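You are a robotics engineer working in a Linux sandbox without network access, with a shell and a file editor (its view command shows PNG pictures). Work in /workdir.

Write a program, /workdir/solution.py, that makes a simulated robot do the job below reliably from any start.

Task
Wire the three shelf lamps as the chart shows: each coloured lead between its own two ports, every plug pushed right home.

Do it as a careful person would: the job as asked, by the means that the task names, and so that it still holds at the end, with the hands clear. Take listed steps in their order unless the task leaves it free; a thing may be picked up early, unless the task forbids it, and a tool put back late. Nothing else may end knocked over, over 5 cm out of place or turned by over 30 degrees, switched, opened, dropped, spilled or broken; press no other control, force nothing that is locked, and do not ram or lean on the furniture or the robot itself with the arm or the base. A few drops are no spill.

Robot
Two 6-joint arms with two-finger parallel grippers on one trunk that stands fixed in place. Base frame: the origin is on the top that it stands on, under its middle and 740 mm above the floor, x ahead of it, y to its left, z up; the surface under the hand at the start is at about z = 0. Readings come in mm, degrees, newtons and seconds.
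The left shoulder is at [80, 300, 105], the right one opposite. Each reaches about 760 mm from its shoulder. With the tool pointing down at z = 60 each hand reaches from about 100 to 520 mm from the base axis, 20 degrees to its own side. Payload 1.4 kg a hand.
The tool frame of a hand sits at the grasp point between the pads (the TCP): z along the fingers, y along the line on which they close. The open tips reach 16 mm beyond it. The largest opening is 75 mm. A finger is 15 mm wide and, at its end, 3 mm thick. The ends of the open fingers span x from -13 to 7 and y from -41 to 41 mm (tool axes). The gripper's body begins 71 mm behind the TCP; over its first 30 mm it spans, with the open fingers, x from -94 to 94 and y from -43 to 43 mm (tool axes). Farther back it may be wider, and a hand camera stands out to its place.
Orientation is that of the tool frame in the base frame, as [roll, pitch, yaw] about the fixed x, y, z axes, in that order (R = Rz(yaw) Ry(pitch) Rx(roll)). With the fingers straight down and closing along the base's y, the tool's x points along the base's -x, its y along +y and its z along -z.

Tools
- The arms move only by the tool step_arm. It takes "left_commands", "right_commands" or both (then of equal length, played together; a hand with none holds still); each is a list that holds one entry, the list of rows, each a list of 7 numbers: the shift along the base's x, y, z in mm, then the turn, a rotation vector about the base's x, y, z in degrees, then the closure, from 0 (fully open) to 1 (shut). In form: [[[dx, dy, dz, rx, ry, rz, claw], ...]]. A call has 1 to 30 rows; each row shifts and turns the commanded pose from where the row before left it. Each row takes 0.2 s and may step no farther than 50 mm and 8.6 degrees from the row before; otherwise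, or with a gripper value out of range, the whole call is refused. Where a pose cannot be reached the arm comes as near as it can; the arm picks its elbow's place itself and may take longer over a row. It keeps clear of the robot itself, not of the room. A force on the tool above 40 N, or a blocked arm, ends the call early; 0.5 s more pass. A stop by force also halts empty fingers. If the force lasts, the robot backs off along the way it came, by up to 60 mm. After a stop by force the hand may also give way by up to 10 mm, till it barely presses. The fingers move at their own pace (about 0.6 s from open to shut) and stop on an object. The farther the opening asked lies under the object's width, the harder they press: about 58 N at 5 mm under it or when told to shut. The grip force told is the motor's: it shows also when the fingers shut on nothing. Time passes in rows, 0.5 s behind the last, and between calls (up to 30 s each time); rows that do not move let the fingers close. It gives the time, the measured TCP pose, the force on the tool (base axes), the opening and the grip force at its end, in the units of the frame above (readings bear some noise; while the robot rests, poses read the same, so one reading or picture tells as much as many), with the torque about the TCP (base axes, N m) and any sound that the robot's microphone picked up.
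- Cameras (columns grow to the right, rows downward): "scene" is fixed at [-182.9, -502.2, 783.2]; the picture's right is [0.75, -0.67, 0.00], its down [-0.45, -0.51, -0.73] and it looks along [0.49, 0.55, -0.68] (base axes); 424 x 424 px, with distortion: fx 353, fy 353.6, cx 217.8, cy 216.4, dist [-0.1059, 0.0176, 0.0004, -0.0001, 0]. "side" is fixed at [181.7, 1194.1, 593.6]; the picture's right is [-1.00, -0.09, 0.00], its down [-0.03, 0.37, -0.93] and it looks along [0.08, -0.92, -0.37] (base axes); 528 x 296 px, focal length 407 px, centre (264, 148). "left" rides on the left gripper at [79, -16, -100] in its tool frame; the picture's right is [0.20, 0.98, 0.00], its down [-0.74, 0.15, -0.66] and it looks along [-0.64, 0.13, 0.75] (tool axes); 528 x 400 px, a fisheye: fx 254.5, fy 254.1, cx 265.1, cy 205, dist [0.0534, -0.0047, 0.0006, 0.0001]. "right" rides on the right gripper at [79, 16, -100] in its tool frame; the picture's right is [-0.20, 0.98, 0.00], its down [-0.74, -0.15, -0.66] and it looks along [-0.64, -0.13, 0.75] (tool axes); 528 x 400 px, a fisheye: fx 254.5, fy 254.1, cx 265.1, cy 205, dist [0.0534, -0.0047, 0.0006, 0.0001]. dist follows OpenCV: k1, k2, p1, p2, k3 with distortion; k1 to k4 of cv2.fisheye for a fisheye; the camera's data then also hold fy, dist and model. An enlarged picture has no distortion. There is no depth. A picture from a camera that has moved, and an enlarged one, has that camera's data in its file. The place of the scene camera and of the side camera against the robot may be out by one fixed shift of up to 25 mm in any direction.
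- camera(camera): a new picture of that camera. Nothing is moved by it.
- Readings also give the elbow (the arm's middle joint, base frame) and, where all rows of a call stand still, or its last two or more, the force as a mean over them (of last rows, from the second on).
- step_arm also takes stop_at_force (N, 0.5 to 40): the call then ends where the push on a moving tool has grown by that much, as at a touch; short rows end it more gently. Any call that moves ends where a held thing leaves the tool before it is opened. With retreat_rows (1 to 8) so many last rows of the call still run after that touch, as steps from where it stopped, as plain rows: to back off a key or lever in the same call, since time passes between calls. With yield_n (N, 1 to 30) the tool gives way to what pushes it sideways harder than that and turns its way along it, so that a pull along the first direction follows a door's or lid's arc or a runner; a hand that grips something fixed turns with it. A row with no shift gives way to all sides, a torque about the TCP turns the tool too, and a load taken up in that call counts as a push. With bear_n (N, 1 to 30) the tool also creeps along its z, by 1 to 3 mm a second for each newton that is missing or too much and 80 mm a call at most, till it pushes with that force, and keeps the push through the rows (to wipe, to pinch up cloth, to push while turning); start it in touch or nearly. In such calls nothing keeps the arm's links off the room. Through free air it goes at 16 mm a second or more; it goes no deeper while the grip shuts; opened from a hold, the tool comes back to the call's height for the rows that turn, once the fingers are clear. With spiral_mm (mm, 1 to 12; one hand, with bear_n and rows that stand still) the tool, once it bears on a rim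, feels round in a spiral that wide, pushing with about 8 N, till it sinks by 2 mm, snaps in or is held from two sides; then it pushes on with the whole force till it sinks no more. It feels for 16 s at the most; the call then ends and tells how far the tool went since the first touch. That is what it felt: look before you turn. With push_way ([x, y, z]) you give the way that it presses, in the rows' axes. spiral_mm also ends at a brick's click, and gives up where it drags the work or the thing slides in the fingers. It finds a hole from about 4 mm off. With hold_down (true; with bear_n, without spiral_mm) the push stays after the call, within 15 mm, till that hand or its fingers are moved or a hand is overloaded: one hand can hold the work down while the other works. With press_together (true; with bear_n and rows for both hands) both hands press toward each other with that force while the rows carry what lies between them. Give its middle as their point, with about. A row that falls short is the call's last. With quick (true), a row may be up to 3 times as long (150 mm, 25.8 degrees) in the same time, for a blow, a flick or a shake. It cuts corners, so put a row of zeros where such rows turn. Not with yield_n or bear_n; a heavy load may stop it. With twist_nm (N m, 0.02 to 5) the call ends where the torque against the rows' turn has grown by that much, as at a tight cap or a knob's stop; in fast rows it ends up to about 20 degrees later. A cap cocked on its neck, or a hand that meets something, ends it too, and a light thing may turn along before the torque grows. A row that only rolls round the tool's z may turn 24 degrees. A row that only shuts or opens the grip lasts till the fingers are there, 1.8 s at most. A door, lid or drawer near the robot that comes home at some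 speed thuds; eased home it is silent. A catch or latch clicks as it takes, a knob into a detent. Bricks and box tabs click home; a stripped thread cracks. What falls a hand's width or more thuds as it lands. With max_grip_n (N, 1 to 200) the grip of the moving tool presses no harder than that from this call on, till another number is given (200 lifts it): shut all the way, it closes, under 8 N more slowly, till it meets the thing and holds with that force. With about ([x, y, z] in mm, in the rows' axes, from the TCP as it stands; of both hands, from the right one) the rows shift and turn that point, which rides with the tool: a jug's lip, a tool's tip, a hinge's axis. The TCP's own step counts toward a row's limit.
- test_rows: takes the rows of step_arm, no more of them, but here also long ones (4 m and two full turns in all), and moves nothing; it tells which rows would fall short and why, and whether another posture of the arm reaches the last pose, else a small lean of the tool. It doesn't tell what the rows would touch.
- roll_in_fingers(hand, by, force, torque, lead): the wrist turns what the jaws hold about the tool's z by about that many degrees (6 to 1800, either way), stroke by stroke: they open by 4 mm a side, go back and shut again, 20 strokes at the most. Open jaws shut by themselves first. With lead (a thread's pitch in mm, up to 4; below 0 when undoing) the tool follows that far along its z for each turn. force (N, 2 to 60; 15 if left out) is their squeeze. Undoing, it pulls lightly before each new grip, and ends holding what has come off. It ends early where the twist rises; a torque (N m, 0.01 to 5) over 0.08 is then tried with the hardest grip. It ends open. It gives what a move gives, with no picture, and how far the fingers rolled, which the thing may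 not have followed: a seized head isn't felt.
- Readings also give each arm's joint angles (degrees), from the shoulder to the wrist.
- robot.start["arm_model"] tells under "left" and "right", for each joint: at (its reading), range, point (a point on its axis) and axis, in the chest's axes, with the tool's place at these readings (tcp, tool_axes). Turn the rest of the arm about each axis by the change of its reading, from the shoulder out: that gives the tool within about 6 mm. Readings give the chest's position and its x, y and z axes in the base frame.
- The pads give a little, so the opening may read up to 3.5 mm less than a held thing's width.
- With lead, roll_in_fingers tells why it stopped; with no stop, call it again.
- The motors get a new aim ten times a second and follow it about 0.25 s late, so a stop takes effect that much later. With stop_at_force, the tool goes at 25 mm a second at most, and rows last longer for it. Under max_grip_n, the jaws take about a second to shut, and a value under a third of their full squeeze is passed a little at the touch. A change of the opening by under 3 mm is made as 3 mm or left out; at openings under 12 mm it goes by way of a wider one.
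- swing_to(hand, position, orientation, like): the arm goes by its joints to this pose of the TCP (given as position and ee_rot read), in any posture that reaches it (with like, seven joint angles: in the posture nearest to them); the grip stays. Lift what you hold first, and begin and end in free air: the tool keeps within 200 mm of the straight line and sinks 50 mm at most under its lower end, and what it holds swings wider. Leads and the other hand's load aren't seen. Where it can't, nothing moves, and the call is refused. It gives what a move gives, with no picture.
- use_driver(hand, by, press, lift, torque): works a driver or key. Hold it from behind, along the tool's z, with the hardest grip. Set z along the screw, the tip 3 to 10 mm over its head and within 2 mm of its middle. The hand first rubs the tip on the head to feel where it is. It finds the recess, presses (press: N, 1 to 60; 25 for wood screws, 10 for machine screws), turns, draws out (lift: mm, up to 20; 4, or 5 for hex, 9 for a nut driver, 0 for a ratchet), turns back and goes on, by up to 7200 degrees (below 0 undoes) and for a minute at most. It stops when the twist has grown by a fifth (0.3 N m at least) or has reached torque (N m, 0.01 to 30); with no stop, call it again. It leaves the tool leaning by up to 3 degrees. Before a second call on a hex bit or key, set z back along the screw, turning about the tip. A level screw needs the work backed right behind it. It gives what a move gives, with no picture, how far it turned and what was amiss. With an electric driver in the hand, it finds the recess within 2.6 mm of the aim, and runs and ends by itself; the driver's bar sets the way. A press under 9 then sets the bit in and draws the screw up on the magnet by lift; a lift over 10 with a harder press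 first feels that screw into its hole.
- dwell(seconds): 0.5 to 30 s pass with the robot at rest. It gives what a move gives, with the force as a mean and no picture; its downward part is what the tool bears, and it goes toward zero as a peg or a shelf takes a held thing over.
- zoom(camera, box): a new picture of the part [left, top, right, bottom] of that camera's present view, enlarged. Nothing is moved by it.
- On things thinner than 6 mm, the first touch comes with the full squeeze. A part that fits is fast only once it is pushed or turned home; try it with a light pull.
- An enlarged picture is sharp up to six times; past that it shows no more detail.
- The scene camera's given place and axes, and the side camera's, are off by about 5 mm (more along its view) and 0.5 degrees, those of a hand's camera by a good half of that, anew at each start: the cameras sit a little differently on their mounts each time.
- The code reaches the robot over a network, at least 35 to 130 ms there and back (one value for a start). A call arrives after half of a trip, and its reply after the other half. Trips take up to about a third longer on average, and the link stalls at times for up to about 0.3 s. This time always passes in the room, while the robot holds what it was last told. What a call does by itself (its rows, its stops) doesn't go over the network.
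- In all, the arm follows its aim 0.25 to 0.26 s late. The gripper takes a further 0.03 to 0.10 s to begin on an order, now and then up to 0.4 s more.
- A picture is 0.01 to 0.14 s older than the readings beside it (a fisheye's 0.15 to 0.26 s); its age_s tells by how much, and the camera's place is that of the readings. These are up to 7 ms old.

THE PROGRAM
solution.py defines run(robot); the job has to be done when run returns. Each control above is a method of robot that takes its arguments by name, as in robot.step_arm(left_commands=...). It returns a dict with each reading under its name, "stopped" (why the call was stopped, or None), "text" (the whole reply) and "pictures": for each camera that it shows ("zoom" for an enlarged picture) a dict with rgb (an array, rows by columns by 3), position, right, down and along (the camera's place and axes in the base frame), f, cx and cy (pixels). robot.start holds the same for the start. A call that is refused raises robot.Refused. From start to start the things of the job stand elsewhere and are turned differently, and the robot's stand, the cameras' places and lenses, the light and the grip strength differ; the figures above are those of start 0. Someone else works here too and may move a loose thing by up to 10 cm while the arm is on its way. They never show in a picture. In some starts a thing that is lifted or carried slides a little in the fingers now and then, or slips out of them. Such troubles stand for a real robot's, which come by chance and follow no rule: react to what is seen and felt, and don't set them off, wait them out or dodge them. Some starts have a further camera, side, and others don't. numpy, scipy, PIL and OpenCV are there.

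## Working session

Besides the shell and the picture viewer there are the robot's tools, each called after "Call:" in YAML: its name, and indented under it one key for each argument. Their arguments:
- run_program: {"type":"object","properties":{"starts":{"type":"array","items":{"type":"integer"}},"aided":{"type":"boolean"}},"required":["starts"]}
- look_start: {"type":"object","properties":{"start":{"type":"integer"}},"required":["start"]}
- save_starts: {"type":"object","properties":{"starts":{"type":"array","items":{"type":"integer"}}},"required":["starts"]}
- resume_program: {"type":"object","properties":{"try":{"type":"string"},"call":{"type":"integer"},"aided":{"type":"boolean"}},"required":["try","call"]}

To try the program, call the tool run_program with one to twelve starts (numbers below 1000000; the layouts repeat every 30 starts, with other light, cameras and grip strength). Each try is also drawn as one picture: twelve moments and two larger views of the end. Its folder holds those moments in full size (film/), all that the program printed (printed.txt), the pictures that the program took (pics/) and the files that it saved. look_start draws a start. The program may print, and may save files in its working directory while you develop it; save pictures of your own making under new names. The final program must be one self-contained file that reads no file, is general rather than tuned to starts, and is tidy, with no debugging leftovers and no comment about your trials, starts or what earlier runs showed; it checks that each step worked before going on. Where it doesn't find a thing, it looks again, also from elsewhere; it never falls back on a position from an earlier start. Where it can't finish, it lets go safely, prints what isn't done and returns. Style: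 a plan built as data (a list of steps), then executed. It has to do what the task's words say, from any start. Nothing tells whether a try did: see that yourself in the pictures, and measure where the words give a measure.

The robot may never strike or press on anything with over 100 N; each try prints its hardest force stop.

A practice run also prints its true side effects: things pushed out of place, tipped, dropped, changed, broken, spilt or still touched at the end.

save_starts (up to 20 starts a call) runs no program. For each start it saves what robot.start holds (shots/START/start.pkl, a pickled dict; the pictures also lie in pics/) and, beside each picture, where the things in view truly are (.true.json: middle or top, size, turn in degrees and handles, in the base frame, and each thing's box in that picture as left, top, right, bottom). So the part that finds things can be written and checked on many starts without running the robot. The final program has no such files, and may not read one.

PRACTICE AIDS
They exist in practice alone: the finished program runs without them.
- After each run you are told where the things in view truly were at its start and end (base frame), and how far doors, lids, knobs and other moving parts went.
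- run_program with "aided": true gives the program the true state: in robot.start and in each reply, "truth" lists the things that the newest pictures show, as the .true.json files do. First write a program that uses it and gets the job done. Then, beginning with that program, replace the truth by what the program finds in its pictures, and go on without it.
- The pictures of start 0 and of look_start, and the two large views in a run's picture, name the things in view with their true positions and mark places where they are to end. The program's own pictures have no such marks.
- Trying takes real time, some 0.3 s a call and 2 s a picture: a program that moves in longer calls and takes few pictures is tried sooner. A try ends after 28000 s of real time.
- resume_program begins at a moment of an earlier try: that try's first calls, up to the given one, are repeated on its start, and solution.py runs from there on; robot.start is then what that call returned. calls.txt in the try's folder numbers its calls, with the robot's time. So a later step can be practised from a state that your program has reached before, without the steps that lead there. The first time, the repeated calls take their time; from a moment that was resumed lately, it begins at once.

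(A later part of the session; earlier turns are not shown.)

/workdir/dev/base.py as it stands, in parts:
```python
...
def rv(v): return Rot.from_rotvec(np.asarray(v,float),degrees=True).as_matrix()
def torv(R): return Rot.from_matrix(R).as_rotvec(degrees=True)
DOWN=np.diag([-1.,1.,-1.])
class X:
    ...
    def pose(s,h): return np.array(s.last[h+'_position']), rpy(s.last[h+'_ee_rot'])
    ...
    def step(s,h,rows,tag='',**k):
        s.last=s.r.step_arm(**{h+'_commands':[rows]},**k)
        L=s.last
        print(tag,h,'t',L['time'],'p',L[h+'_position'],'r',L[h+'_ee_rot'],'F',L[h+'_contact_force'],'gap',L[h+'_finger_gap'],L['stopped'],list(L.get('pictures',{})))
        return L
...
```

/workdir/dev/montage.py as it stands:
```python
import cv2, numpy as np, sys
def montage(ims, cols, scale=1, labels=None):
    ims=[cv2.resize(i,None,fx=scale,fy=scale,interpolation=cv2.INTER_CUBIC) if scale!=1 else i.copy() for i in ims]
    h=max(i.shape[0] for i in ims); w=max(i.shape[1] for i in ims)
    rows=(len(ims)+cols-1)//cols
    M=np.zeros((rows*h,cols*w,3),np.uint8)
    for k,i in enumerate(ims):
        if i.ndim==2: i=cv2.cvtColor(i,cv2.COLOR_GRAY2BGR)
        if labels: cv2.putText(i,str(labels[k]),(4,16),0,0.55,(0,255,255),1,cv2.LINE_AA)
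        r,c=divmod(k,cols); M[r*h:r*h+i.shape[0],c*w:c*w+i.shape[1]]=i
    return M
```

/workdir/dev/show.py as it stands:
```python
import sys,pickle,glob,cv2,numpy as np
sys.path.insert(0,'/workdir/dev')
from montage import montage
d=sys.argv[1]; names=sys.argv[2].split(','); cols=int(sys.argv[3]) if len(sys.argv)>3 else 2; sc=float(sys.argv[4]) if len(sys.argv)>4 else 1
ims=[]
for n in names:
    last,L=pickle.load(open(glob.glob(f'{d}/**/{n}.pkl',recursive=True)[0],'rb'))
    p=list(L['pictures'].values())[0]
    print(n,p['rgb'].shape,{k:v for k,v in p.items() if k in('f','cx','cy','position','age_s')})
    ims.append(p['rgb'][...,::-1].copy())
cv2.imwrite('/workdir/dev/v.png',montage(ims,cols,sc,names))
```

View /workdir/dev/v.png

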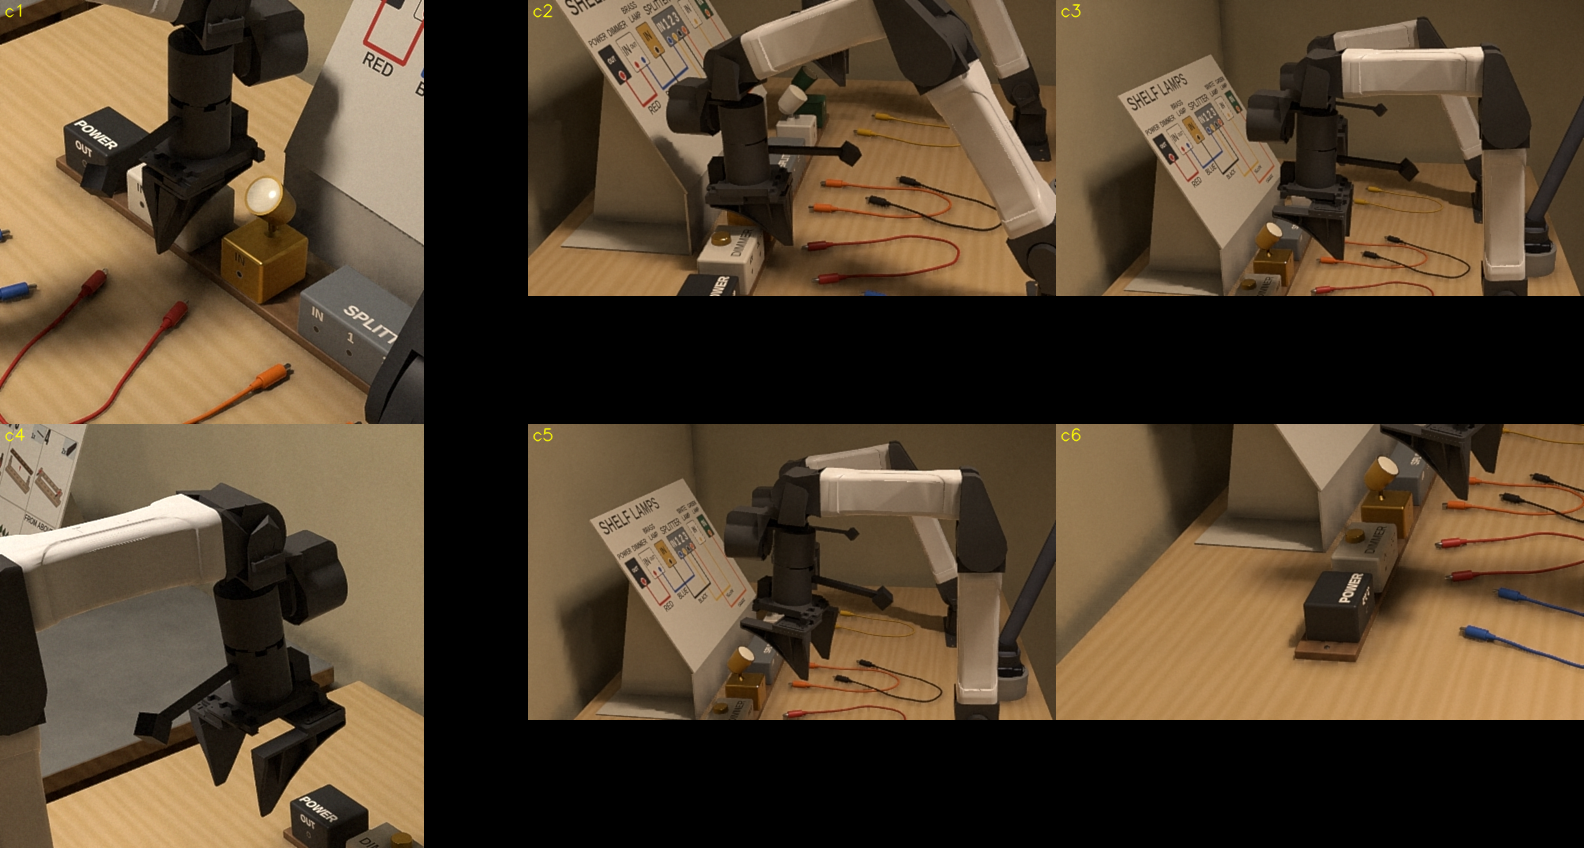

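```bash
cd /workdir; cat runs/005_start0/calls.txt | tail; cat dev/base.py > solution.py; cat >> solution.py <<'E'
def run(robot):
    x=X(robot)
    def go(p,R):
        p0,R0=x.pose('left')
        rows=x.rows('left',np.array(p)-p0,torv(R@R0.T),0)
        print(len(rows),np.round(rows[0],2))
        L=x.step('left',rows)
        print('\n'.join(l for l in L['text'].split('\n') if not l.startswith(('right','chest','left_'))))
        x.step('left',[[0]*7]*3,'still')
    go([300,300,200],DOWN)
    go([300,300,200],DOWN)
    go([300,300,200],rv([0,0,-80])@DOWN)
    go([300,300,200],DOWN)
    go([300,100,100],DOWN)
E
```

```text
77 73.2 s zoom
78 73.4 s zoom
79 75.6 s step_arm
80 76.4 s step_arm
81 76.5 s zoom
82 76.7 s zoom
83 77.7 s step_arm
84 78.7 s step_arm
85 78.8 s zoom
86 79.0 s zoom
```

Call:
resume_program:
  try: "runs/004_start0"
  call: 76

```text
start 0: the program ran to its end; ended at 87 s after 10 calls; force stops 0; side effects: none; picture: runs/006_start0/film.png
truly, at the start (base frame, mm): red lead middle [256.0, 151.0, 3.0]; red barrel plug middle [349.0, 230.0, 7.0], turned -71.0 degrees; red barrel plug middle [378.0, 145.0, 7.0], turned -71.0 degrees; blue lead middle [191.0, 348.0, 3.0]; blue barrel plug middle [313.0, 355.0, 7.0], turned -109.0 degrees; blue barrel plug middle [284.0, 269.0, 7.0], turned -109.0 degrees; yellow lead middle [240.0, -303.0, 3.0]; yellow barrel plug middle [362.0, -291.0, 7.0], turned -106.0 degrees; yellow barrel plug middle [337.0, -378.0, 7.0], turned -106.0 degrees; black lead middle [187.0, 9.0, 4.0]; black barrel plug middle [309.0, -5.0, 7.0], turned -116.0 degrees; black barrel plug middle [267.0, -83.0, 7.0], turned -118.0 degrees; orange lead middle [273.0, -13.0, 3.0]; orange barrel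 plug middle [389.0, 28.0, 7.0], turned -93.0 degrees; orange barrel plug middle [385.0, -62.0, 7.0], turned -93.0 degrees; wiring chart middle [633.0, -34.0, 178.0], turned -92.0 degrees
truly, at the end (base frame, mm): red lead middle [256.0, 151.0, 3.0]; red barrel plug middle [349.0, 230.0, 7.0], turned -71.0 degrees; red barrel plug middle [378.0, 145.0, 7.0], turned -71.0 degrees; blue lead middle [191.0, 348.0, 3.0]; blue barrel plug middle [313.0, 355.0, 7.0], turned -109.0 degrees; blue barrel plug middle [284.0, 269.0, 7.0], turned -109.0 degrees; yellow lead middle [240.0, -303.0, 3.0]; yellow barrel plug middle [362.0, -291.0, 7.0], turned -106.0 degrees; yellow barrel plug middle [337.0, -378.0, 7.0], turned -106.0 degrees; black lead middle [187.0, 9.0, 4.0]; black barrel plug middle [309.0, -5.0, 7.0], turned -116.0 degrees; black barrel plug middle [267.0, -83.0, 7.0], turned -118.0 degrees; orange lead middle [273.0, -13.0, 3.0]; orange barrel plug middle [389.0, 28.0, 7.0], turned -93.0 degrees; orange barrel plug middle [385.0, -62.0, 7.0], turned -93.0 degrees; wiring chart middle [633.0, -34.0, 178.0], turned -92.0 degrees
8 [-13.7   12.51  18.86  -0.04  -0.39   0.     0.  ]
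 left t 75.4 p [332.3, 298.2, 170.7] r [180.0, 3.5, -179.6] F [-0.5, -0.5, -2.7] gap 75.0 None []
time: 75.4
left joints allow a turn about the tool's z of: [120.0, -120.0]
still left t 76.6 p [330.0, 298.9, 171.3] r [180.0, 3.1, -180.0] F [0.6, -0.9, -2.6] gap 75.0 None []
2 [-15.     0.55  14.35  -0.     1.55  -0.     0.  ]
 left t 77.4 p [319.2, 299.2, 179.2] r [-180.0, 2.4, 180.0] F [0.4, -0.3, -3.6] gap 75.0 None []
time: 77.4
left hand out of reach, approached as far as the arm can: row 1 (row 1: joint 4 at its end (1 is at the shoulder); short by 6.0 mm and 1.0 degrees)
left joints allow a turn about the tool's z of: [120.0, -120.0]
still left t 78.6 p [318.1, 299.0, 179.6] r [-180.0, 2.2, -180.0] F [-0.1, 0.0, -2.8] gap 75.0 None []
14 [-1.29  0.07  1.46  0.11  0.13 -5.71  0.  ]
 left t 79.8 p [317.5, 302.0, 182.5] r [179.6, 2.6, 169.5] F [1.8, 0.6, -1.7] gap 75.0 None []
time: 79.8
left hand out of reach, approached as far as the arm can: row 3 (row 3: joint 4 at its end (1 is at the shoulder); short by 5.0 mm and 6.0 degrees)
left joints allow a turn about the tool's z of: [110.0, -140.0]
still left t 81.1 p [317.5, 302.4, 182.6] r [179.6, 2.6, 169.1] F [1.3, 0.3, -1.6] gap 75.0 None []
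2 [-8.75 -1.2   8.7  -0.08  1.32  5.44  0.  ]
 left t 81.9 p [317.5, 302.3, 182.7] r [179.6, 2.6, 169.2] F [2.2, 0.0, -0.7] gap 75.0 None []
time: 81.9
left hand out of reach, approached as far as the arm can: row 1 (row 1: joint 4 at its end (1 is at the shoulder); short by 12.0 mm and 5.0 degrees)
left joints allow a turn about the tool's z of: [110.0, -130.0]
still left t 83.1 p [317.5, 302.3, 182.8] r [179.6, 2.6, 169.2] F [2.2, 1.5, -1.6] gap 75.0 None []
8 [-2.190e+00 -2.529e+01 -1.035e+01 -2.000e-02  3.300e-01  1.350e+00
  0.000e+00]
 left t 85.3 p [283.5, 107.6, 110.2] r [179.4, -1.2, 177.8] F [-4.3, 4.5, -2.4] gap 75.0 None []
time: 85.3
left joints allow a turn about the tool's z of: [160.0, -80.0]
still left t 86.6 p [284.7, 105.6, 110.8] r [179.6, -0.9, 178.6] F [-4.9, 3.9, -2.4] gap 75.0 None []
```

```bash
cd /workdir; cat > dev/base.py <<'E'
import numpy as np, pickle, cv2, time
from scipy.spatial.transform import Rotation as Rot
def rpy(a): return Rot.from_euler('xyz',a,degrees=True).as_matrix()
def rv(v): return Rot.from_rotvec(np.asarray(v,float),degrees=True).as_matrix()
def torv(R): return Rot.from_matrix(R).as_rotvec(degrees=True)
DOWN=np.diag([-1.,1.,-1.])
class Kin:
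    def __init__(s,start,h):
        m=start['arm_model'][h]; k=[0,1,3,4,5,6]
        s.at=np.array(m['at'])[k]; s.lim=np.array(m['range'])[k]
        s.pt=np.array(m['point'])[k]+[0,0,105]; s.ax=np.array(m['axis'])[k]; s.ax/=np.linalg.norm(s.ax,axis=1)[:,None]
        s.p0=np.array(m['tcp'])+[0,0,105]; U,_,V=np.linalg.svd(np.array(m['tool_axes']).T); s.R0=U@V
    def fk(s,q,jac=False):
        R=np.eye(3); t=np.zeros(3); A=[];P=[]
        for a,p,d in zip(s.ax,s.pt,q-s.at):
            A.append(R@a); P.append(R@p+t)
            Q=cv2.Rodrigues(a*np.radians(d))[0]; t=t+R@(p-Q@p); R=R@Q
        p=R@s.p0+t
        if jac: return p,R@s.R0,np.vstack([np.radians(np.cross(A,p-np.array(P))).T,np.array(A).T])
        return p,R@s.R0
    def ik(s,p,R,q=None):
        q=(s.at if q is None else q).copy()
        for i in range(40):
            p1,R1,J=s.fk(q,True); e=np.r_[p-p1,torv(R@R1.T)]
            if np.abs(e).max()<1e-4: break
            d=np.linalg.solve(J,e); q+=d*min(1,15/np.abs(d).max())
        return q
class X:
    def __init__(s,robot):
        s.r=robot; s.last=robot.start; s.log=[]
        s.claw={h:1-s.last[h+'_finger_gap']/75 for h in('left','right')}
        s.cmd={h:s.pose(h) for h in s.claw}
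        s.kin={h:Kin(robot.start,h) for h in s.claw} if 'arm_model' in robot.start else None
    def pose(s,h): return np.array(s.last[h+'_position']), rpy(s.last[h+'_ee_rot'])
    def rows(s,h,dp,dr,claw=None,step=30,n=None):
        if claw is not None: s.claw[h]=claw
        n=n or int(max(1,np.ceil(np.linalg.norm(dp)/step),np.ceil(np.linalg.norm(dr)/6)))
        return [[*(np.array(dp)/n).tolist(),*(np.array(dr)/n).tolist(),min(1,max(0,s.claw[h]))]]*n
    def step(s,h,rows,tag='',**k):
        L=s.last=s.r.step_arm(**{h+'_commands':[rows]},**k)
        p,R=s.cmd[h]
        for r in rows: p=p+r[:3]; R=rv(r[3:6])@R
        s.cmd[h]=p,R
        extra=[l for l in L['text'].split('\n') if not l.startswith(('right_','chest','left_','time')) and 'joints allow' not in l]
        if tag is not None or extra: print(tag,h[0],L['time'],'c',np.round(p,1),'p',L[h+'_position'],'r',L[h+'_ee_rot'],'F',L[h+'_contact_force'],'gap',L[h+'_finger_gap'],extra or '')
        s.log.append((h,tag,s.cmd[h],{k:v for k,v in L.items() if k not in('pictures','truth')}))
        return L
    def go(s,h,p,R,claw=None,tag='go',step=30,wait=2,**k):
        p0,R0=s.cmd[h]
        rows=s.rows(h,np.array(p)-p0,torv(R@R0.T),claw,step)
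        return s.step(h,rows+s.rows(h,[0]*3,[0]*3)*wait,tag=tag,**k)
    def save(s,name,L):
        pickle.dump(L,open(name+'.pkl','wb'))
    def cam(s,c,name):
        L=s.r.camera(camera=c); s.save(name,(s.last,L)); return L
    def zoom(s,c,box,name):
        L=s.r.zoom(camera=c,box=box); s.save(name,(s.last,L)); return L
E
cat dev/base.py > solution.py; cat >> solution.py <<'E'
def run(robot):
    x=X(robot); x.save('start',robot.start)
    rng=np.random.default_rng(0)
    for h,sg,ys in (('left',1,[300,220,140,60,-20,-90]),('right',-1,[-330,-250,-170,-90,-10,70,140])):
        for i,y in enumerate(ys):
            x.go(h,[380,y,80],DOWN,1.0,tag=None)
            x.go(h,[390,y,35],DOWN,1.0)
            x.cam(h,f'{h}{i}a')
            x.zoom(h,[84,60,444,330],f'{h}{i}b')
            x.go(h,[330,y,90],rv([0,-10,0])@DOWN,0.0)
            x.cam(h,f'{h}{i}c')
            if i in (1,4):
                c=x.cmd[h]; K=x.kin[h]; q0=K.ik(*c)
                for k in range(25):
                    q=q0+rng.normal(size=6)*[0.7,0.7,0.7,1.5,1.5,1.5]
                    x.go(h,*K.fk(q),tag=None)
        x.go(h,[330,sg*330,110],DOWN,0.0)
    x.save('log',x.log)
E
```

```text
(no output)
```

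Call:
run_program:
  starts: [0]
  aided: true

```text
start 0: the program ran to its end; ended at 208 s after 180 calls; force stops 9, the hardest at 56 N; side effects: none; picture: runs/007_start0/film.png
truly, at the start (base frame, mm): red lead middle [256.0, 151.0, 3.0]; red barrel plug middle [349.0, 230.0, 7.0], turned -71.0 degrees; red barrel plug middle [378.0, 145.0, 7.0], turned -71.0 degrees; blue lead middle [191.0, 348.0, 3.0]; blue barrel plug middle [313.0, 355.0, 7.0], turned -109.0 degrees; blue barrel plug middle [284.0, 269.0, 7.0], turned -109.0 degrees; yellow lead middle [240.0, -303.0, 3.0]; yellow barrel plug middle [362.0, -291.0, 7.0], turned -106.0 degrees; yellow barrel plug middle [337.0, -378.0, 7.0], turned -106.0 degrees; black lead middle [187.0, 9.0, 4.0]; black barrel plug middle [309.0, -5.0, 7.0], turned -116.0 degrees; black barrel plug middle [267.0, -83.0, 7.0], turned -118.0 degrees; orange lead middle [273.0, -13.0, 3.0]; orange barrel plug middle [389.0, 28.0, 7.0], turned -93.0 degrees; orange barrel plug middle [385.0, -62.0, 7.0], turned -93.0 degrees; wiring chart middle [633.0, -34.0, 178.0], turned -92.0 degrees
truly, at the end (base frame, mm): red lead middle [256.0, 151.0, 3.0]; red barrel plug middle [349.0, 230.0, 7.0], turned -71.0 degrees; red barrel plug middle [378.0, 145.0, 7.0], turned -71.0 degrees; blue lead middle [191.0, 348.0, 3.0]; blue barrel plug middle [313.0, 355.0, 7.0], turned -109.0 degrees; blue barrel plug middle [284.0, 269.0, 7.0], turned -109.0 degrees; yellow lead middle [240.0, -303.0, 3.0]; yellow barrel plug middle [362.0, -291.0, 7.0], turned -106.0 degrees; yellow barrel plug middle [337.0, -378.0, 7.0], turned -106.0 degrees; black lead middle [187.0, 9.0, 4.0]; black barrel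 plug middle [309.0, -5.0, 7.0], turned -116.0 degrees; black barrel plug middle [267.0, -83.0, 7.0], turned -118.0 degrees; orange lead middle [273.0, -13.0, 3.0]; orange barrel plug middle [389.0, 28.0, 7.0], turned -93.0 degrees; orange barrel plug middle [385.0, -62.0, 7.0], turned -93.0 degrees; wiring chart middle [636.0, -34.0, 178.0], turned -91.0 degrees
7.9 ['stops so far: 6, the hardest at 56 N']
None r 193.6 c [337.9 -13.2  91.2] p [455.5, -264.4, 83.6] r [-161.2, 16.0, -180.0] F [10.1, -23.2, 7.4] gap 47.9 ['stops so far: 6, the hardest at 56 N']
None r 194.8 c [331.6  -3.5  89. ] p [455.2, -264.0, 83.3] r [-161.3, 15.9, 179.9] F [2.1, -27.4, 2.1] gap 47.9 ['stops so far: 6, the hardest at 56 N']
None r 196.0 c [339.4  -9.3  91.7] p [455.2, -264.4, 83.8] r [-161.1, 15.3, -179.9] F [2.3, -24.4, 3.1] gap 47.9 ['stops so far: 6, the hardest at 56 N']
None r 197.2 c [331.6   6.2  94.1] p [454.9, -263.6, 83.9] r [-161.3, 15.3, -179.9] F [9.2, -27.5, 3.8] gap 47.9 ['stops so far: 6, the hardest at 56 N']
None r 198.7 c [380.  70.  80.] p [445.7, -246.4, 85.9] r [-152.4, -1.6, -178.6] F [7.5, 2.2, 5.0] gap 0.0 ['right hand out of reach, approached as far as the arm can: row 3 (row 3: joint 4 at its end (1 is at the shoulder); short by 23.0 mm and 3.0 degrees)', 'stops so far: 7, the hardest at 56 N', 'stopped in row 4 (right hand): the force on the tool passed its limit at 52 N (the readings are from after the stop); the commanded pose is now the measured one']
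go r 200.1 c [390.  70.  35.] p [446.9, -246.6, 83.5] r [-152.2, -1.3, -178.8] F [4.6, 2.7, 18.0] gap 0.0 ['stops so far: 7, the hardest at 56 N']
go r 202.0 c [330.  70.  90.] p [435.6, -275.6, 102.4] r [-147.3, 18.5, 176.6] F [14.1, -9.1, 4.3] gap 74.3 ['stops so far: 7, the hardest at 56 N']
None r 203.3 c [380. 140.  80.] p [426.3, -205.3, 93.9] r [-151.6, 3.1, -178.7] F [-9.1, -5.9, -1.8] gap 0.0 ['right hand out of reach, approached as far as the arm can: row 3 (row 3: joint 4 at its end (1 is at the shoulder); short by 30.0 mm and 4.0 degrees)', 'stops so far: 7, the hardest at 56 N']
go r 204.8 c [390. 140.  35.] p [427.0, -204.3, 90.0] r [-151.4, 3.2, -178.6] F [-1.1, 3.0, 18.2] gap 0.0 ['stops so far: 7, the hardest at 56 N']
go r 206.0 c [330. 140.  90.] p [424.9, -204.8, 83.2] r [-150.6, 2.9, -178.0] F [-2.4, -2.5, -0.4] gap 30.9 ['stops so far: 8, the hardest at 56 N', 'stopped in row 2 (right hand): the force on the tool passed its limit at 40 N (the readings are from after the stop); the commanded pose is now the measured one']
go r 208.3 c [ 330. -330.  110.] p [430.7, -238.9, 65.3] r [-176.7, 1.3, -167.8] F [-2.0, 1.8, -0.5] gap 75.0 ['stops so far: 9, the hardest at 56 N', 'stopped in row 8 (right hand): the force on the tool passed its limit at 44 N (the readings are from after the stop); the commanded pose is now the measured one']
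```

```bash
cd /workdir; d=$(ls -d runs/* | tail -1); echo $d; python3 dev/show.py $d left0b,left1b,left2b,left3b,left4b,right1b,right2b,right3b,right4b 3 >/dev/null; cat > dev/an1.py <<'E'
import sys; sys.path.insert(0,'dev')
from base import *
d=sys.argv[1]
st=pickle.load(open(d+'/start.pkl','rb')); log=pickle.load(open(d+'/log.pkl','rb'))
np.set_printoptions(precision=2,suppress=True,linewidth=200)
import matplotlib; matplotlib.use('Agg')
E
python3 -c "import matplotlib; print(matplotlib.__version__)"; pip list 2>/dev/null
```

```text
runs/007_start0Traceback (most recent call last):
  File "<string>", line 1, in <module>
    import matplotlib; print(matplotlib.__version__)
    ^^^^^^^^^^^^^^^^^
ModuleNotFoundError: No module named 'matplotlib'
```

View /workdir/dev/v.png

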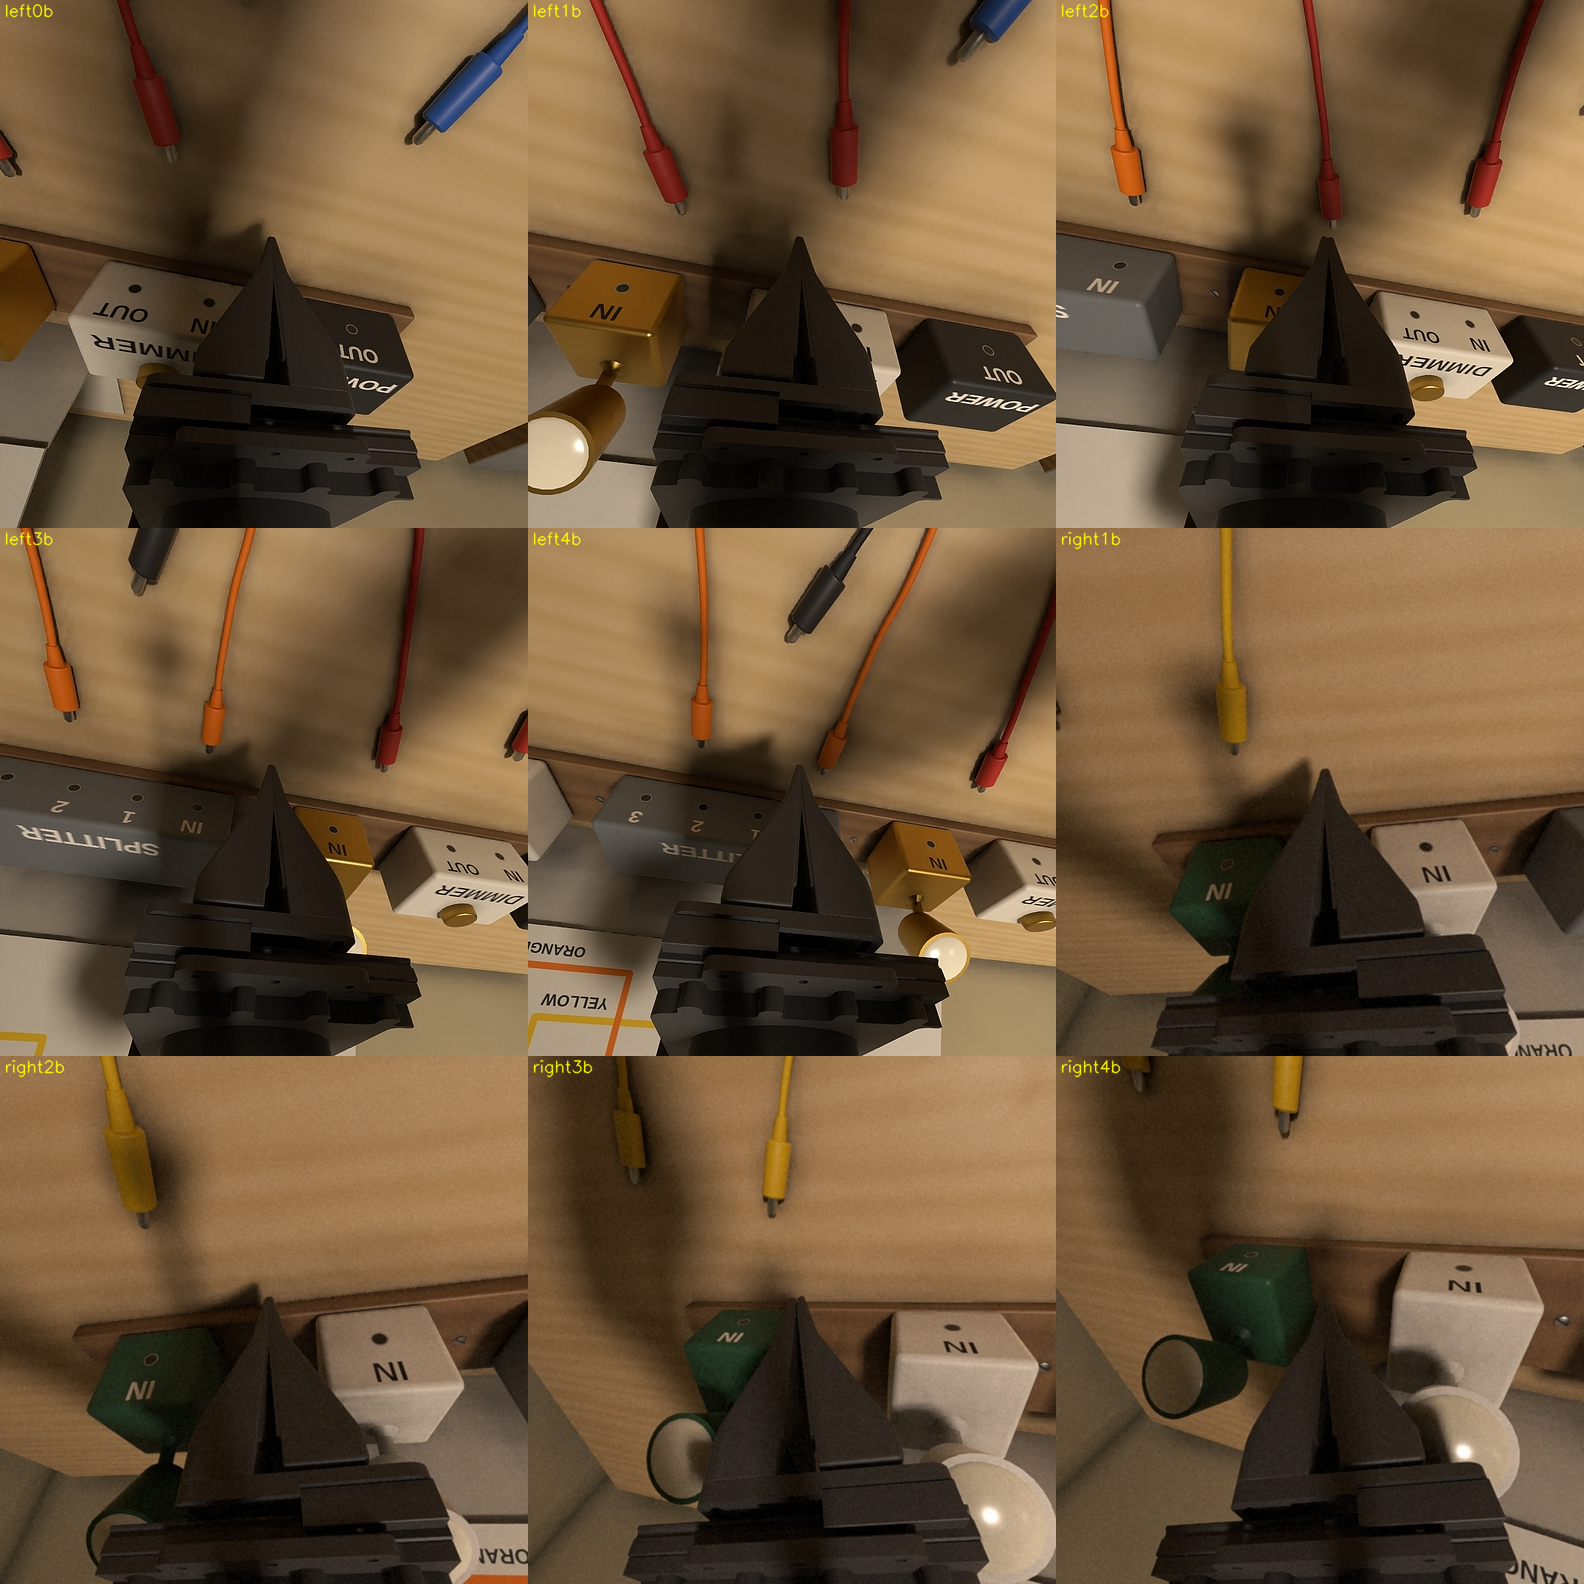

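```bash
cd /workdir; d=runs/007_start0; grep -n -m22 "" $d/printed.txt | cut -c1-330; echo; grep -n " r [0-9.]* c" $d/printed.txt | head -12 | cut -c1-400
```

```text
1:go l 2.9 c [390. 300.  35.] p [390.4, 295.2, 45.9] r [-179.1, 0.9, -179.5] F [0.3, -0.6, 3.3] gap 0.0 
2:go l 4.7 c [330. 300.  90.] p [329.4, 295.8, 88.9] r [-179.2, 9.1, -179.6] F [4.0, -1.3, 1.4] gap 75.0 
3:go l 8.1 c [390. 220.  35.] p [390.9, 219.2, 43.5] r [-179.5, 0.4, 179.5] F [1.4, -0.5, 2.6] gap 0.0 
4:go l 10.0 c [330. 220.  90.] p [327.9, 220.1, 88.7] r [-179.8, 8.8, 179.4] F [5.3, -0.4, 2.0] gap 74.8 
5:go l 43.7 c [390. 140.  35.] p [385.0, 145.1, 65.2] r [179.2, 0.6, 179.8] F [-0.2, 0.3, -0.2] gap 0.0 ['stops so far: 1, the hardest at 40 N', 'stopped in row 4 (left hand): the force on the tool passed its limit at 40 N (the readings are from after the stop); the commanded pose is now the measured one']
6:go l 45.6 c [330. 140.  90.] p [327.5, 143.5, 120.0] r [179.5, 9.5, 179.0] F [4.5, -2.2, 3.3] gap 74.6 ['stops so far: 1, the hardest at 40 N']
7:None l 47.6 c [380.  60.  80.] p [380.1, 68.0, 113.2] r [179.6, 2.6, 179.2] F [-8.2, 6.1, -4.6] gap 0.0 ['stops so far: 1, the hardest at 40 N']
8:go l 49.0 c [390.  60.  35.] p [383.9, 67.0, 74.7] r [179.2, 1.7, 179.4] F [0.8, -0.6, 2.7] gap 0.0 ['stops so far: 1, the hardest at 40 N']
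9:go l 50.9 c [330.  60.  90.] p [323.6, 63.7, 117.1] r [178.9, 9.1, 178.6] F [3.9, -2.9, 2.9] gap 74.8 ['stops so far: 1, the hardest at 40 N']
10:None l 52.4 c [380. -20.  80.] p [369.2, 5.0, 116.5] r [-179.9, 5.2, 179.2] F [-8.8, 8.2, -3.9] gap 0.0 ['left hand out of reach, approached as far as the arm can: row 4 (row 4: joint 4 at its end (1 is at the shoulder); short by 22.0 mm and 2.0 degrees)', 'stops so far: 1, the hardest at 40 N']
11:go l 53.8 c [390. -20.  35.] p [373.3, 4.1, 77.9] r [179.4, 4.4, 179.4] F [-0.2, -0.6, 3.2] gap 0.0 ['stops so far: 1, the hardest at 40 N']
12:go l 55.7 c [330. -20.  90.] p [311.6, 2.8, 117.5] r [178.8, 11.6, 178.7] F [4.4, -4.8, 3.5] gap 75.0 ['stops so far: 1, the hardest at 40 N']
13:None l 57.2 c [334.9 -21.6  92.2] p [314.7, 1.9, 117.7] r [179.2, 12.1, 178.1] F [2.4, -2.7, -0.1] gap 75.0 ['stops so far: 1, the hardest at 40 N']
14:None l 58.4 c [342.9 -33.2  94.7] p [323.0, -7.4, 118.2] r [-178.9, 14.4, 178.7] F [2.5, -1.5, 0.7] gap 75.0 ['stops so far: 1, the hardest at 40 N']
15:None l 59.6 c [329.1 -12.7  85.6] p [317.1, 1.9, 110.7] r [179.1, 12.7, 178.2] F [3.5, -4.1, 0.7] gap 75.0 ['stops so far: 1, the hardest at 40 N']
16:None l 60.8 c [324.3 -20.4  82.1] p [310.9, -3.9, 110.9] r [178.7, 13.3, 178.4] F [3.3, -1.6, 1.3] gap 75.0 ['stops so far: 1, the hardest at 40 N']
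17:None l 62.0 c [319.5 -25.5  96. ] p [303.4, -4.0, 114.0] r [179.8, 10.5, 178.5] F [-1.2, 0.4, -2.3] gap 75.0 ['stops so far: 1, the hardest at 40 N']
18:None l 63.3 c [329.2 -21.   93.3] p [308.5, -0.3, 113.7] r [179.5, 11.1, 179.3] F [3.7, -5.4, 1.6] gap 75.0 ['stops so far: 1, the hardest at 40 N']
19:None l 64.5 c [326.6 -23.9  82.8] p [307.8, -0.9, 113.5] r [-180.0, 10.5, 178.5] F [1.6, -3.4, 2.7] gap 75.0 ['stops so far: 1, the hardest at 40 N']
20:None l 65.7 c [315.1 -19.2  91.8] p [303.0, 0.4, 113.9] r [179.1, 10.0, 177.9] F [1.6, -0.8, -1.6] gap 75.0 ['stops so far: 1, the hardest at 40 N']
21:None l 67.0 c [330.3 -28.2  89.8] p [308.1, -1.5, 114.0] r [-179.9, 10.5, 179.7] F [-1.6, 0.3, -0.6] gap 75.0 ['stops so far: 1, the hardest at 40 N']
22:None l 68.2 c [330.4 -31.5  92.2] p [311.2, -5.2, 113.9] r [-179.6, 12.0, -179.2] F [2.8, -2.4, 0.0] gap 75.0 ['stops so far: 1, the hardest at 40 N']

42:None r 97.2 c [ 380. -330.   80.] p [379.1, -325.4, 74.3] r [179.0, -1.9, 179.5] F [7.2, -0.1, 1.0] gap 0.0 ['stops so far: 1, the hardest at 40 N']
43:go r 98.7 c [ 390. -330.   35.] p [380.6, -325.4, 64.8] r [179.1, -0.6, 179.5] F [-3.8, 1.1, 15.6] gap 0.0 ['stops so far: 1, the hardest at 40 N']
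44:go r 100.5 c [ 330. -330.   90.] p [330.4, -326.0, 92.0] r [179.4, 9.6, 179.8] F [2.8, 0.9, 2.3] gap 74.8 ['stops so far: 1, the hardest at 40 N']
45:None r 102.5 c [ 380. -250.   80.] p [377.2, -250.3, 79.9] r [178.9, 0.9, -179.5] F [-6.3, -1.3, -1.6] gap 0.0 ['stops so far: 1, the hardest at 40 N']
46:go r 103.9 c [ 390. -250.   35.] p [389.5, -248.6, 44.5] r [179.0, 0.6, -179.5] F [0.0, -1.3, 2.6] gap 0.0 ['stops so far: 1, the hardest at 40 N']
47:go r 105.5 c [ 330. -250.   90.] p [404.1, -259.9, 30.5] r [-179.6, 13.9, 177.9] F [-6.9, -1.7, -4.8] gap 26.2 ['stops so far: 2, the hardest at 52 N', 'stopped in row 4 (right hand): the force on the tool passed its limit at 52 N (the readings are from after the stop); the commanded pose is now the measured one']
48:None r 107.8 c [ 351.1 -243.    87. ] p [405.3, -259.2, 30.5] r [-179.7, 13.9, 177.9] F [-9.2, -4.7, -0.3] gap 26.2 ['stops so far: 2, the hardest at 52 N']
49:None r 109.9 c [ 327.2 -250.4   91.8] p [403.9, -260.7, 30.9] r [-179.6, 13.5, 177.9] F [-1.2, 0.8, -5.4] gap 26.2 ['stops so far: 2, the hardest at 52 N']
50:None r 111.7 c [ 324.2 -243.7   90.4] p [404.0, -259.5, 31.0] r [-179.7, 13.5, 178.0] F [0.5, -0.3, -3.9] gap 26.2 ['stops so far: 2, the hardest at 52 N']
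51:None r 113.5 c [ 331.9 -247.6   87. ] p [404.6, -261.0, 30.8] r [-179.7, 13.5, 177.6] F [-6.1, -0.4, -3.6] gap 26.2 ['stops so far: 2, the hardest at 52 N']
52:None r 115.3 c [ 330.4 -247.3   89.1] p [404.3, -259.9, 31.0] r [-179.6, 13.5, 178.0] F [-2.5, -2.6, -4.4] gap 26.2 ['stops so far: 2, the hardest at 52 N']
53:None r 117.0 c [ 329.6 -251.    92.7] p [404.7, -260.9, 31.2] r [-179.5, 13.6, 177.8] F [2.2, -0.1, -4.2] gap 26.2 ['stops so far: 2, the hardest at 52 N']
```

```bash
cd /workdir; cat dev/base.py > solution.py; cat >> solution.py <<'E'
def run(robot):
    x=X(robot); x.save('start',robot.start)
    rng=np.random.default_rng(0)
    T=rv([0,-28,0])@DOWN
    x.go('right',[330,-300,130],DOWN)
    x.go('right',[200,-560,130],rv([0,0,-60])@DOWN)
    x.go('left',[330,300,130],DOWN)
    x.go('left',[330,560,100],DOWN,0.83)
    x.zoom('side',[60,130,250,290],'g1')
    x.go('left',[330,560,100],rv([0,0,90])@DOWN,0.83)
    x.zoom('side',[60,130,250,290],'g2')
    x.go('left',[330,560,100],rv([0,0,90])@DOWN,0.0)
    x.zoom('side',[60,130,250,290],'g3')
    x.go('left',[100,600,130],rv([0,0,80])@DOWN)
    for i,b in enumerate([[165,135,235,205],[205,155,275,225],[240,180,310,250],[275,195,345,265],[315,230,385,300]]): x.zoom('scene',b,f's{i}')
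    for i,b in enumerate([[150,200,238,250],[160,165,248,215],[175,120,263,170]]): x.zoom('side',b,f'd{i}')
    x.go('left',[330,300,130],DOWN)
    for h,sg,ys in (('left',1,[300,220,140,60,-20]),('right',-1,[-330,-250,-170,-90,-10,70])):
        if h=='right': x.go(h,[330,-300,130],DOWN)
        for i,y in enumerate(ys):
            x.go(h,[350,y,80],T,0.83,tag=None)
            x.go(h,[390,y,35],T,0.83)
            x.cam(h,f'{h}{i}a')
            x.zoom(h,[84,60,444,330],f'{h}{i}b')
            x.go(h,[330,y,90],rv([0,-10,0])@DOWN,0.0)
            x.cam(h,f'{h}{i}c')
            if i in (1,4):
                x.go(h,[350,y,70],T)
                c=x.cmd[h]; K=x.kin[h]; q0=K.ik(*c)
                for k in range(25):
                    q=q0+rng.normal(size=6)*[0.7,0.7,0.7,1.5,1.5,1.5]
                    x.go(h,*K.fk(q),tag=None)
        x.go(h,[330,sg*330,110],DOWN,0.0)
    x.save('log',x.log)
E
```

```text
(no output)
```

Call:
run_program:
  starts: [0]
  aided: true

```text
start 0: the program ran to its end; ended at 223 s after 192 calls; force stops 0; side effects: none; picture: runs/008_start0/film.png
truly, at the start (base frame, mm): red lead middle [256.0, 151.0, 3.0]; red barrel plug middle [349.0, 230.0, 7.0], turned -71.0 degrees; red barrel plug middle [378.0, 145.0, 7.0], turned -71.0 degrees; blue lead middle [191.0, 348.0, 3.0]; blue barrel plug middle [313.0, 355.0, 7.0], turned -109.0 degrees; blue barrel plug middle [284.0, 269.0, 7.0], turned -109.0 degrees; yellow lead middle [240.0, -303.0, 3.0]; yellow barrel plug middle [362.0, -291.0, 7.0], turned -106.0 degrees; yellow barrel plug middle [337.0, -378.0, 7.0], turned -106.0 degrees; black lead middle [187.0, 9.0, 4.0]; black barrel plug middle [309.0, -5.0, 7.0], turned -116.0 degrees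; black barrel plug middle [267.0, -83.0, 7.0], turned -118.0 degrees; orange lead middle [273.0, -13.0, 3.0]; orange barrel plug middle [389.0, 28.0, 7.0], turned -93.0 degrees; orange barrel plug middle [385.0, -62.0, 7.0], turned -93.0 degrees; wiring chart middle [633.0, -34.0, 178.0], turned -92.0 degrees
truly, at the end (base frame, mm): red lead middle [256.0, 151.0, 3.0]; red barrel plug middle [349.0, 230.0, 7.0], turned -71.0 degrees; red barrel plug middle [378.0, 145.0, 7.0], turned -71.0 degrees; blue lead middle [191.0, 348.0, 3.0]; blue barrel plug middle [313.0, 355.0, 7.0], turned -109.0 degrees; blue barrel plug middle [284.0, 269.0, 7.0], turned -109.0 degrees; yellow lead middle [240.0, -303.0, 3.0]; yellow barrel plug middle [362.0, -291.0, 7.0], turned -106.0 degrees; yellow barrel plug middle [337.0, -378.0, 7.0], turned -106.0 degrees; black lead middle [187.0, 9.0, 4.0]; black barrel plug middle [309.0, -5.0, 7.0], turned -116.0 degrees; black barrel plug middle [267.0, -83.0, 7.0], turned -118.0 degrees; orange lead middle [273.0, -13.0, 3.0]; orange barrel plug middle [389.0, 28.0, 7.0], turned -93.0 degrees; orange barrel plug middle [385.0, -62.0, 7.0], turned -93.0 degrees; wiring chart middle [633.0, -34.0, 178.0], turned -92.0 degrees
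ap 12.6 
go l 71.5 c [330. 140.  90.] p [330.2, 142.9, 87.2] r [179.4, 11.1, 179.2] F [-3.7, 2.7, -1.7] gap 74.6 
go l 74.8 c [390.  60.  35.] p [387.5, 61.1, 40.8] r [179.8, 28.1, -179.2] F [-2.4, 0.7, 2.0] gap 13.3 
go l 76.7 c [330.  60.  90.] p [332.5, 64.2, 88.8] r [179.4, 11.2, 179.4] F [-4.0, 4.4, -2.1] gap 75.0 
go l 80.1 c [390. -20.  35.] p [380.2, -15.1, 38.3] r [179.3, 27.5, -179.5] F [-4.8, 5.6, -2.0] gap 12.9 
go l 82.0 c [330. -20.  90.] p [332.3, -17.8, 95.0] r [-179.6, 11.5, 179.4] F [-5.7, 7.7, -2.6] gap 75.0 
go l 83.7 c [350. -20.  70.] p [347.2, -17.1, 60.0] r [178.3, 25.9, 178.8] F [5.5, -5.7, 0.4] gap 75.0 
go l 118.6 c [330. 330. 110.] p [328.7, 332.4, 109.9] r [179.1, 1.0, -178.9] F [-5.1, -1.2, -2.9] gap 75.0 
go r 121.8 c [ 330. -300.  130.] p [325.5, -297.5, 128.1] r [179.0, -0.5, -179.4] F [-4.4, -1.7, -2.3] gap 75.0 
go r 125.5 c [ 390. -330.   35.] p [387.9, -331.2, 41.2] r [-179.4, 28.2, -179.9] F [-1.4, -1.5, 2.2] gap 13.3 
go r 127.3 c [ 330. -330.   90.] p [327.8, -326.7, 86.6] r [179.1, 10.1, 179.5] F [-2.9, -0.3, -3.6] gap 75.0 
go r 130.7 c [ 390. -250.   35.] p [389.1, -246.2, 41.1] r [179.1, 28.2, -180.0] F [-0.6, 1.1, 2.2] gap 12.2 
go r 132.6 c [ 330. -250.   90.] p [329.8, -252.5, 86.2] r [-179.0, 10.3, -179.2] F [-2.6, -0.5, -3.4] gap 75.0 
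go r 134.4 c [ 350. -250.   70.] p [349.5, -249.3, 69.1] r [179.5, 26.5, -179.6] F [4.7, -0.8, 1.7] gap 75.0 
go r 168.8 c [ 390. -170.   35.] p [381.9, -171.5, 31.3] r [-179.2, 26.9, 179.9] F [-5.8, -1.4, -0.8] gap 13.3 
go r 170.7 c [ 330. -170.   90.] p [331.9, -173.2, 83.4] r [-179.0, 10.4, -179.0] F [-4.4, -1.2, -2.1] gap 74.6 
go r 174.0 c [390. -90.  35.] p [388.9, -88.2, 43.6] r [179.6, 28.8, 179.2] F [-1.3, 0.7, 2.6] gap 13.3 
go r 175.9 c [330. -90.  90.] p [331.2, -93.1, 87.7] r [-179.6, 11.1, -179.4] F [-4.3, -3.1, -2.7] gap 74.6 
go r 179.3 c [390. -10.  35.] p [380.8, -14.6, 34.2] r [-179.2, 27.3, 180.0] F [-5.5, -5.0, -1.3] gap 12.9 
go r 181.2 c [330. -10.  90.] p [330.5, -13.9, 92.0] r [179.9, 11.6, -179.6] F [-4.3, -5.1, -3.1] gap 74.6 
go r 182.9 c [350. -10.  70.] p [346.3, -11.2, 62.3] r [-179.2, 25.7, -179.3] F [5.0, 4.6, 1.6] gap 74.6 
go r 217.2 c [390.  70.  35.] p [382.3, 67.0, 38.8] r [-179.3, 27.6, 179.8] F [-6.3, -7.1, -1.5] gap 12.6 
go r 219.1 c [330.  70.  90.] p [333.6, 66.7, 94.8] r [179.7, 11.9, -179.4] F [-7.0, -9.6, -4.2] gap 75.0 
go r 223.0 c [ 330. -330.  110.] p [332.4, -330.7, 103.4] r [-179.1, 0.3, 179.3] F [0.1, 0.5, -1.3] gap 75.0
```

```bash
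cd /workdir; d=$(ls -d runs/* | tail -1); echo $d; python3 dev/show.py $d g1,g2,g3,s0,s1,s2,s3,s4,d0,d1,d2,left2b 3 >/dev/null
```

```text
runs/008_start0
```

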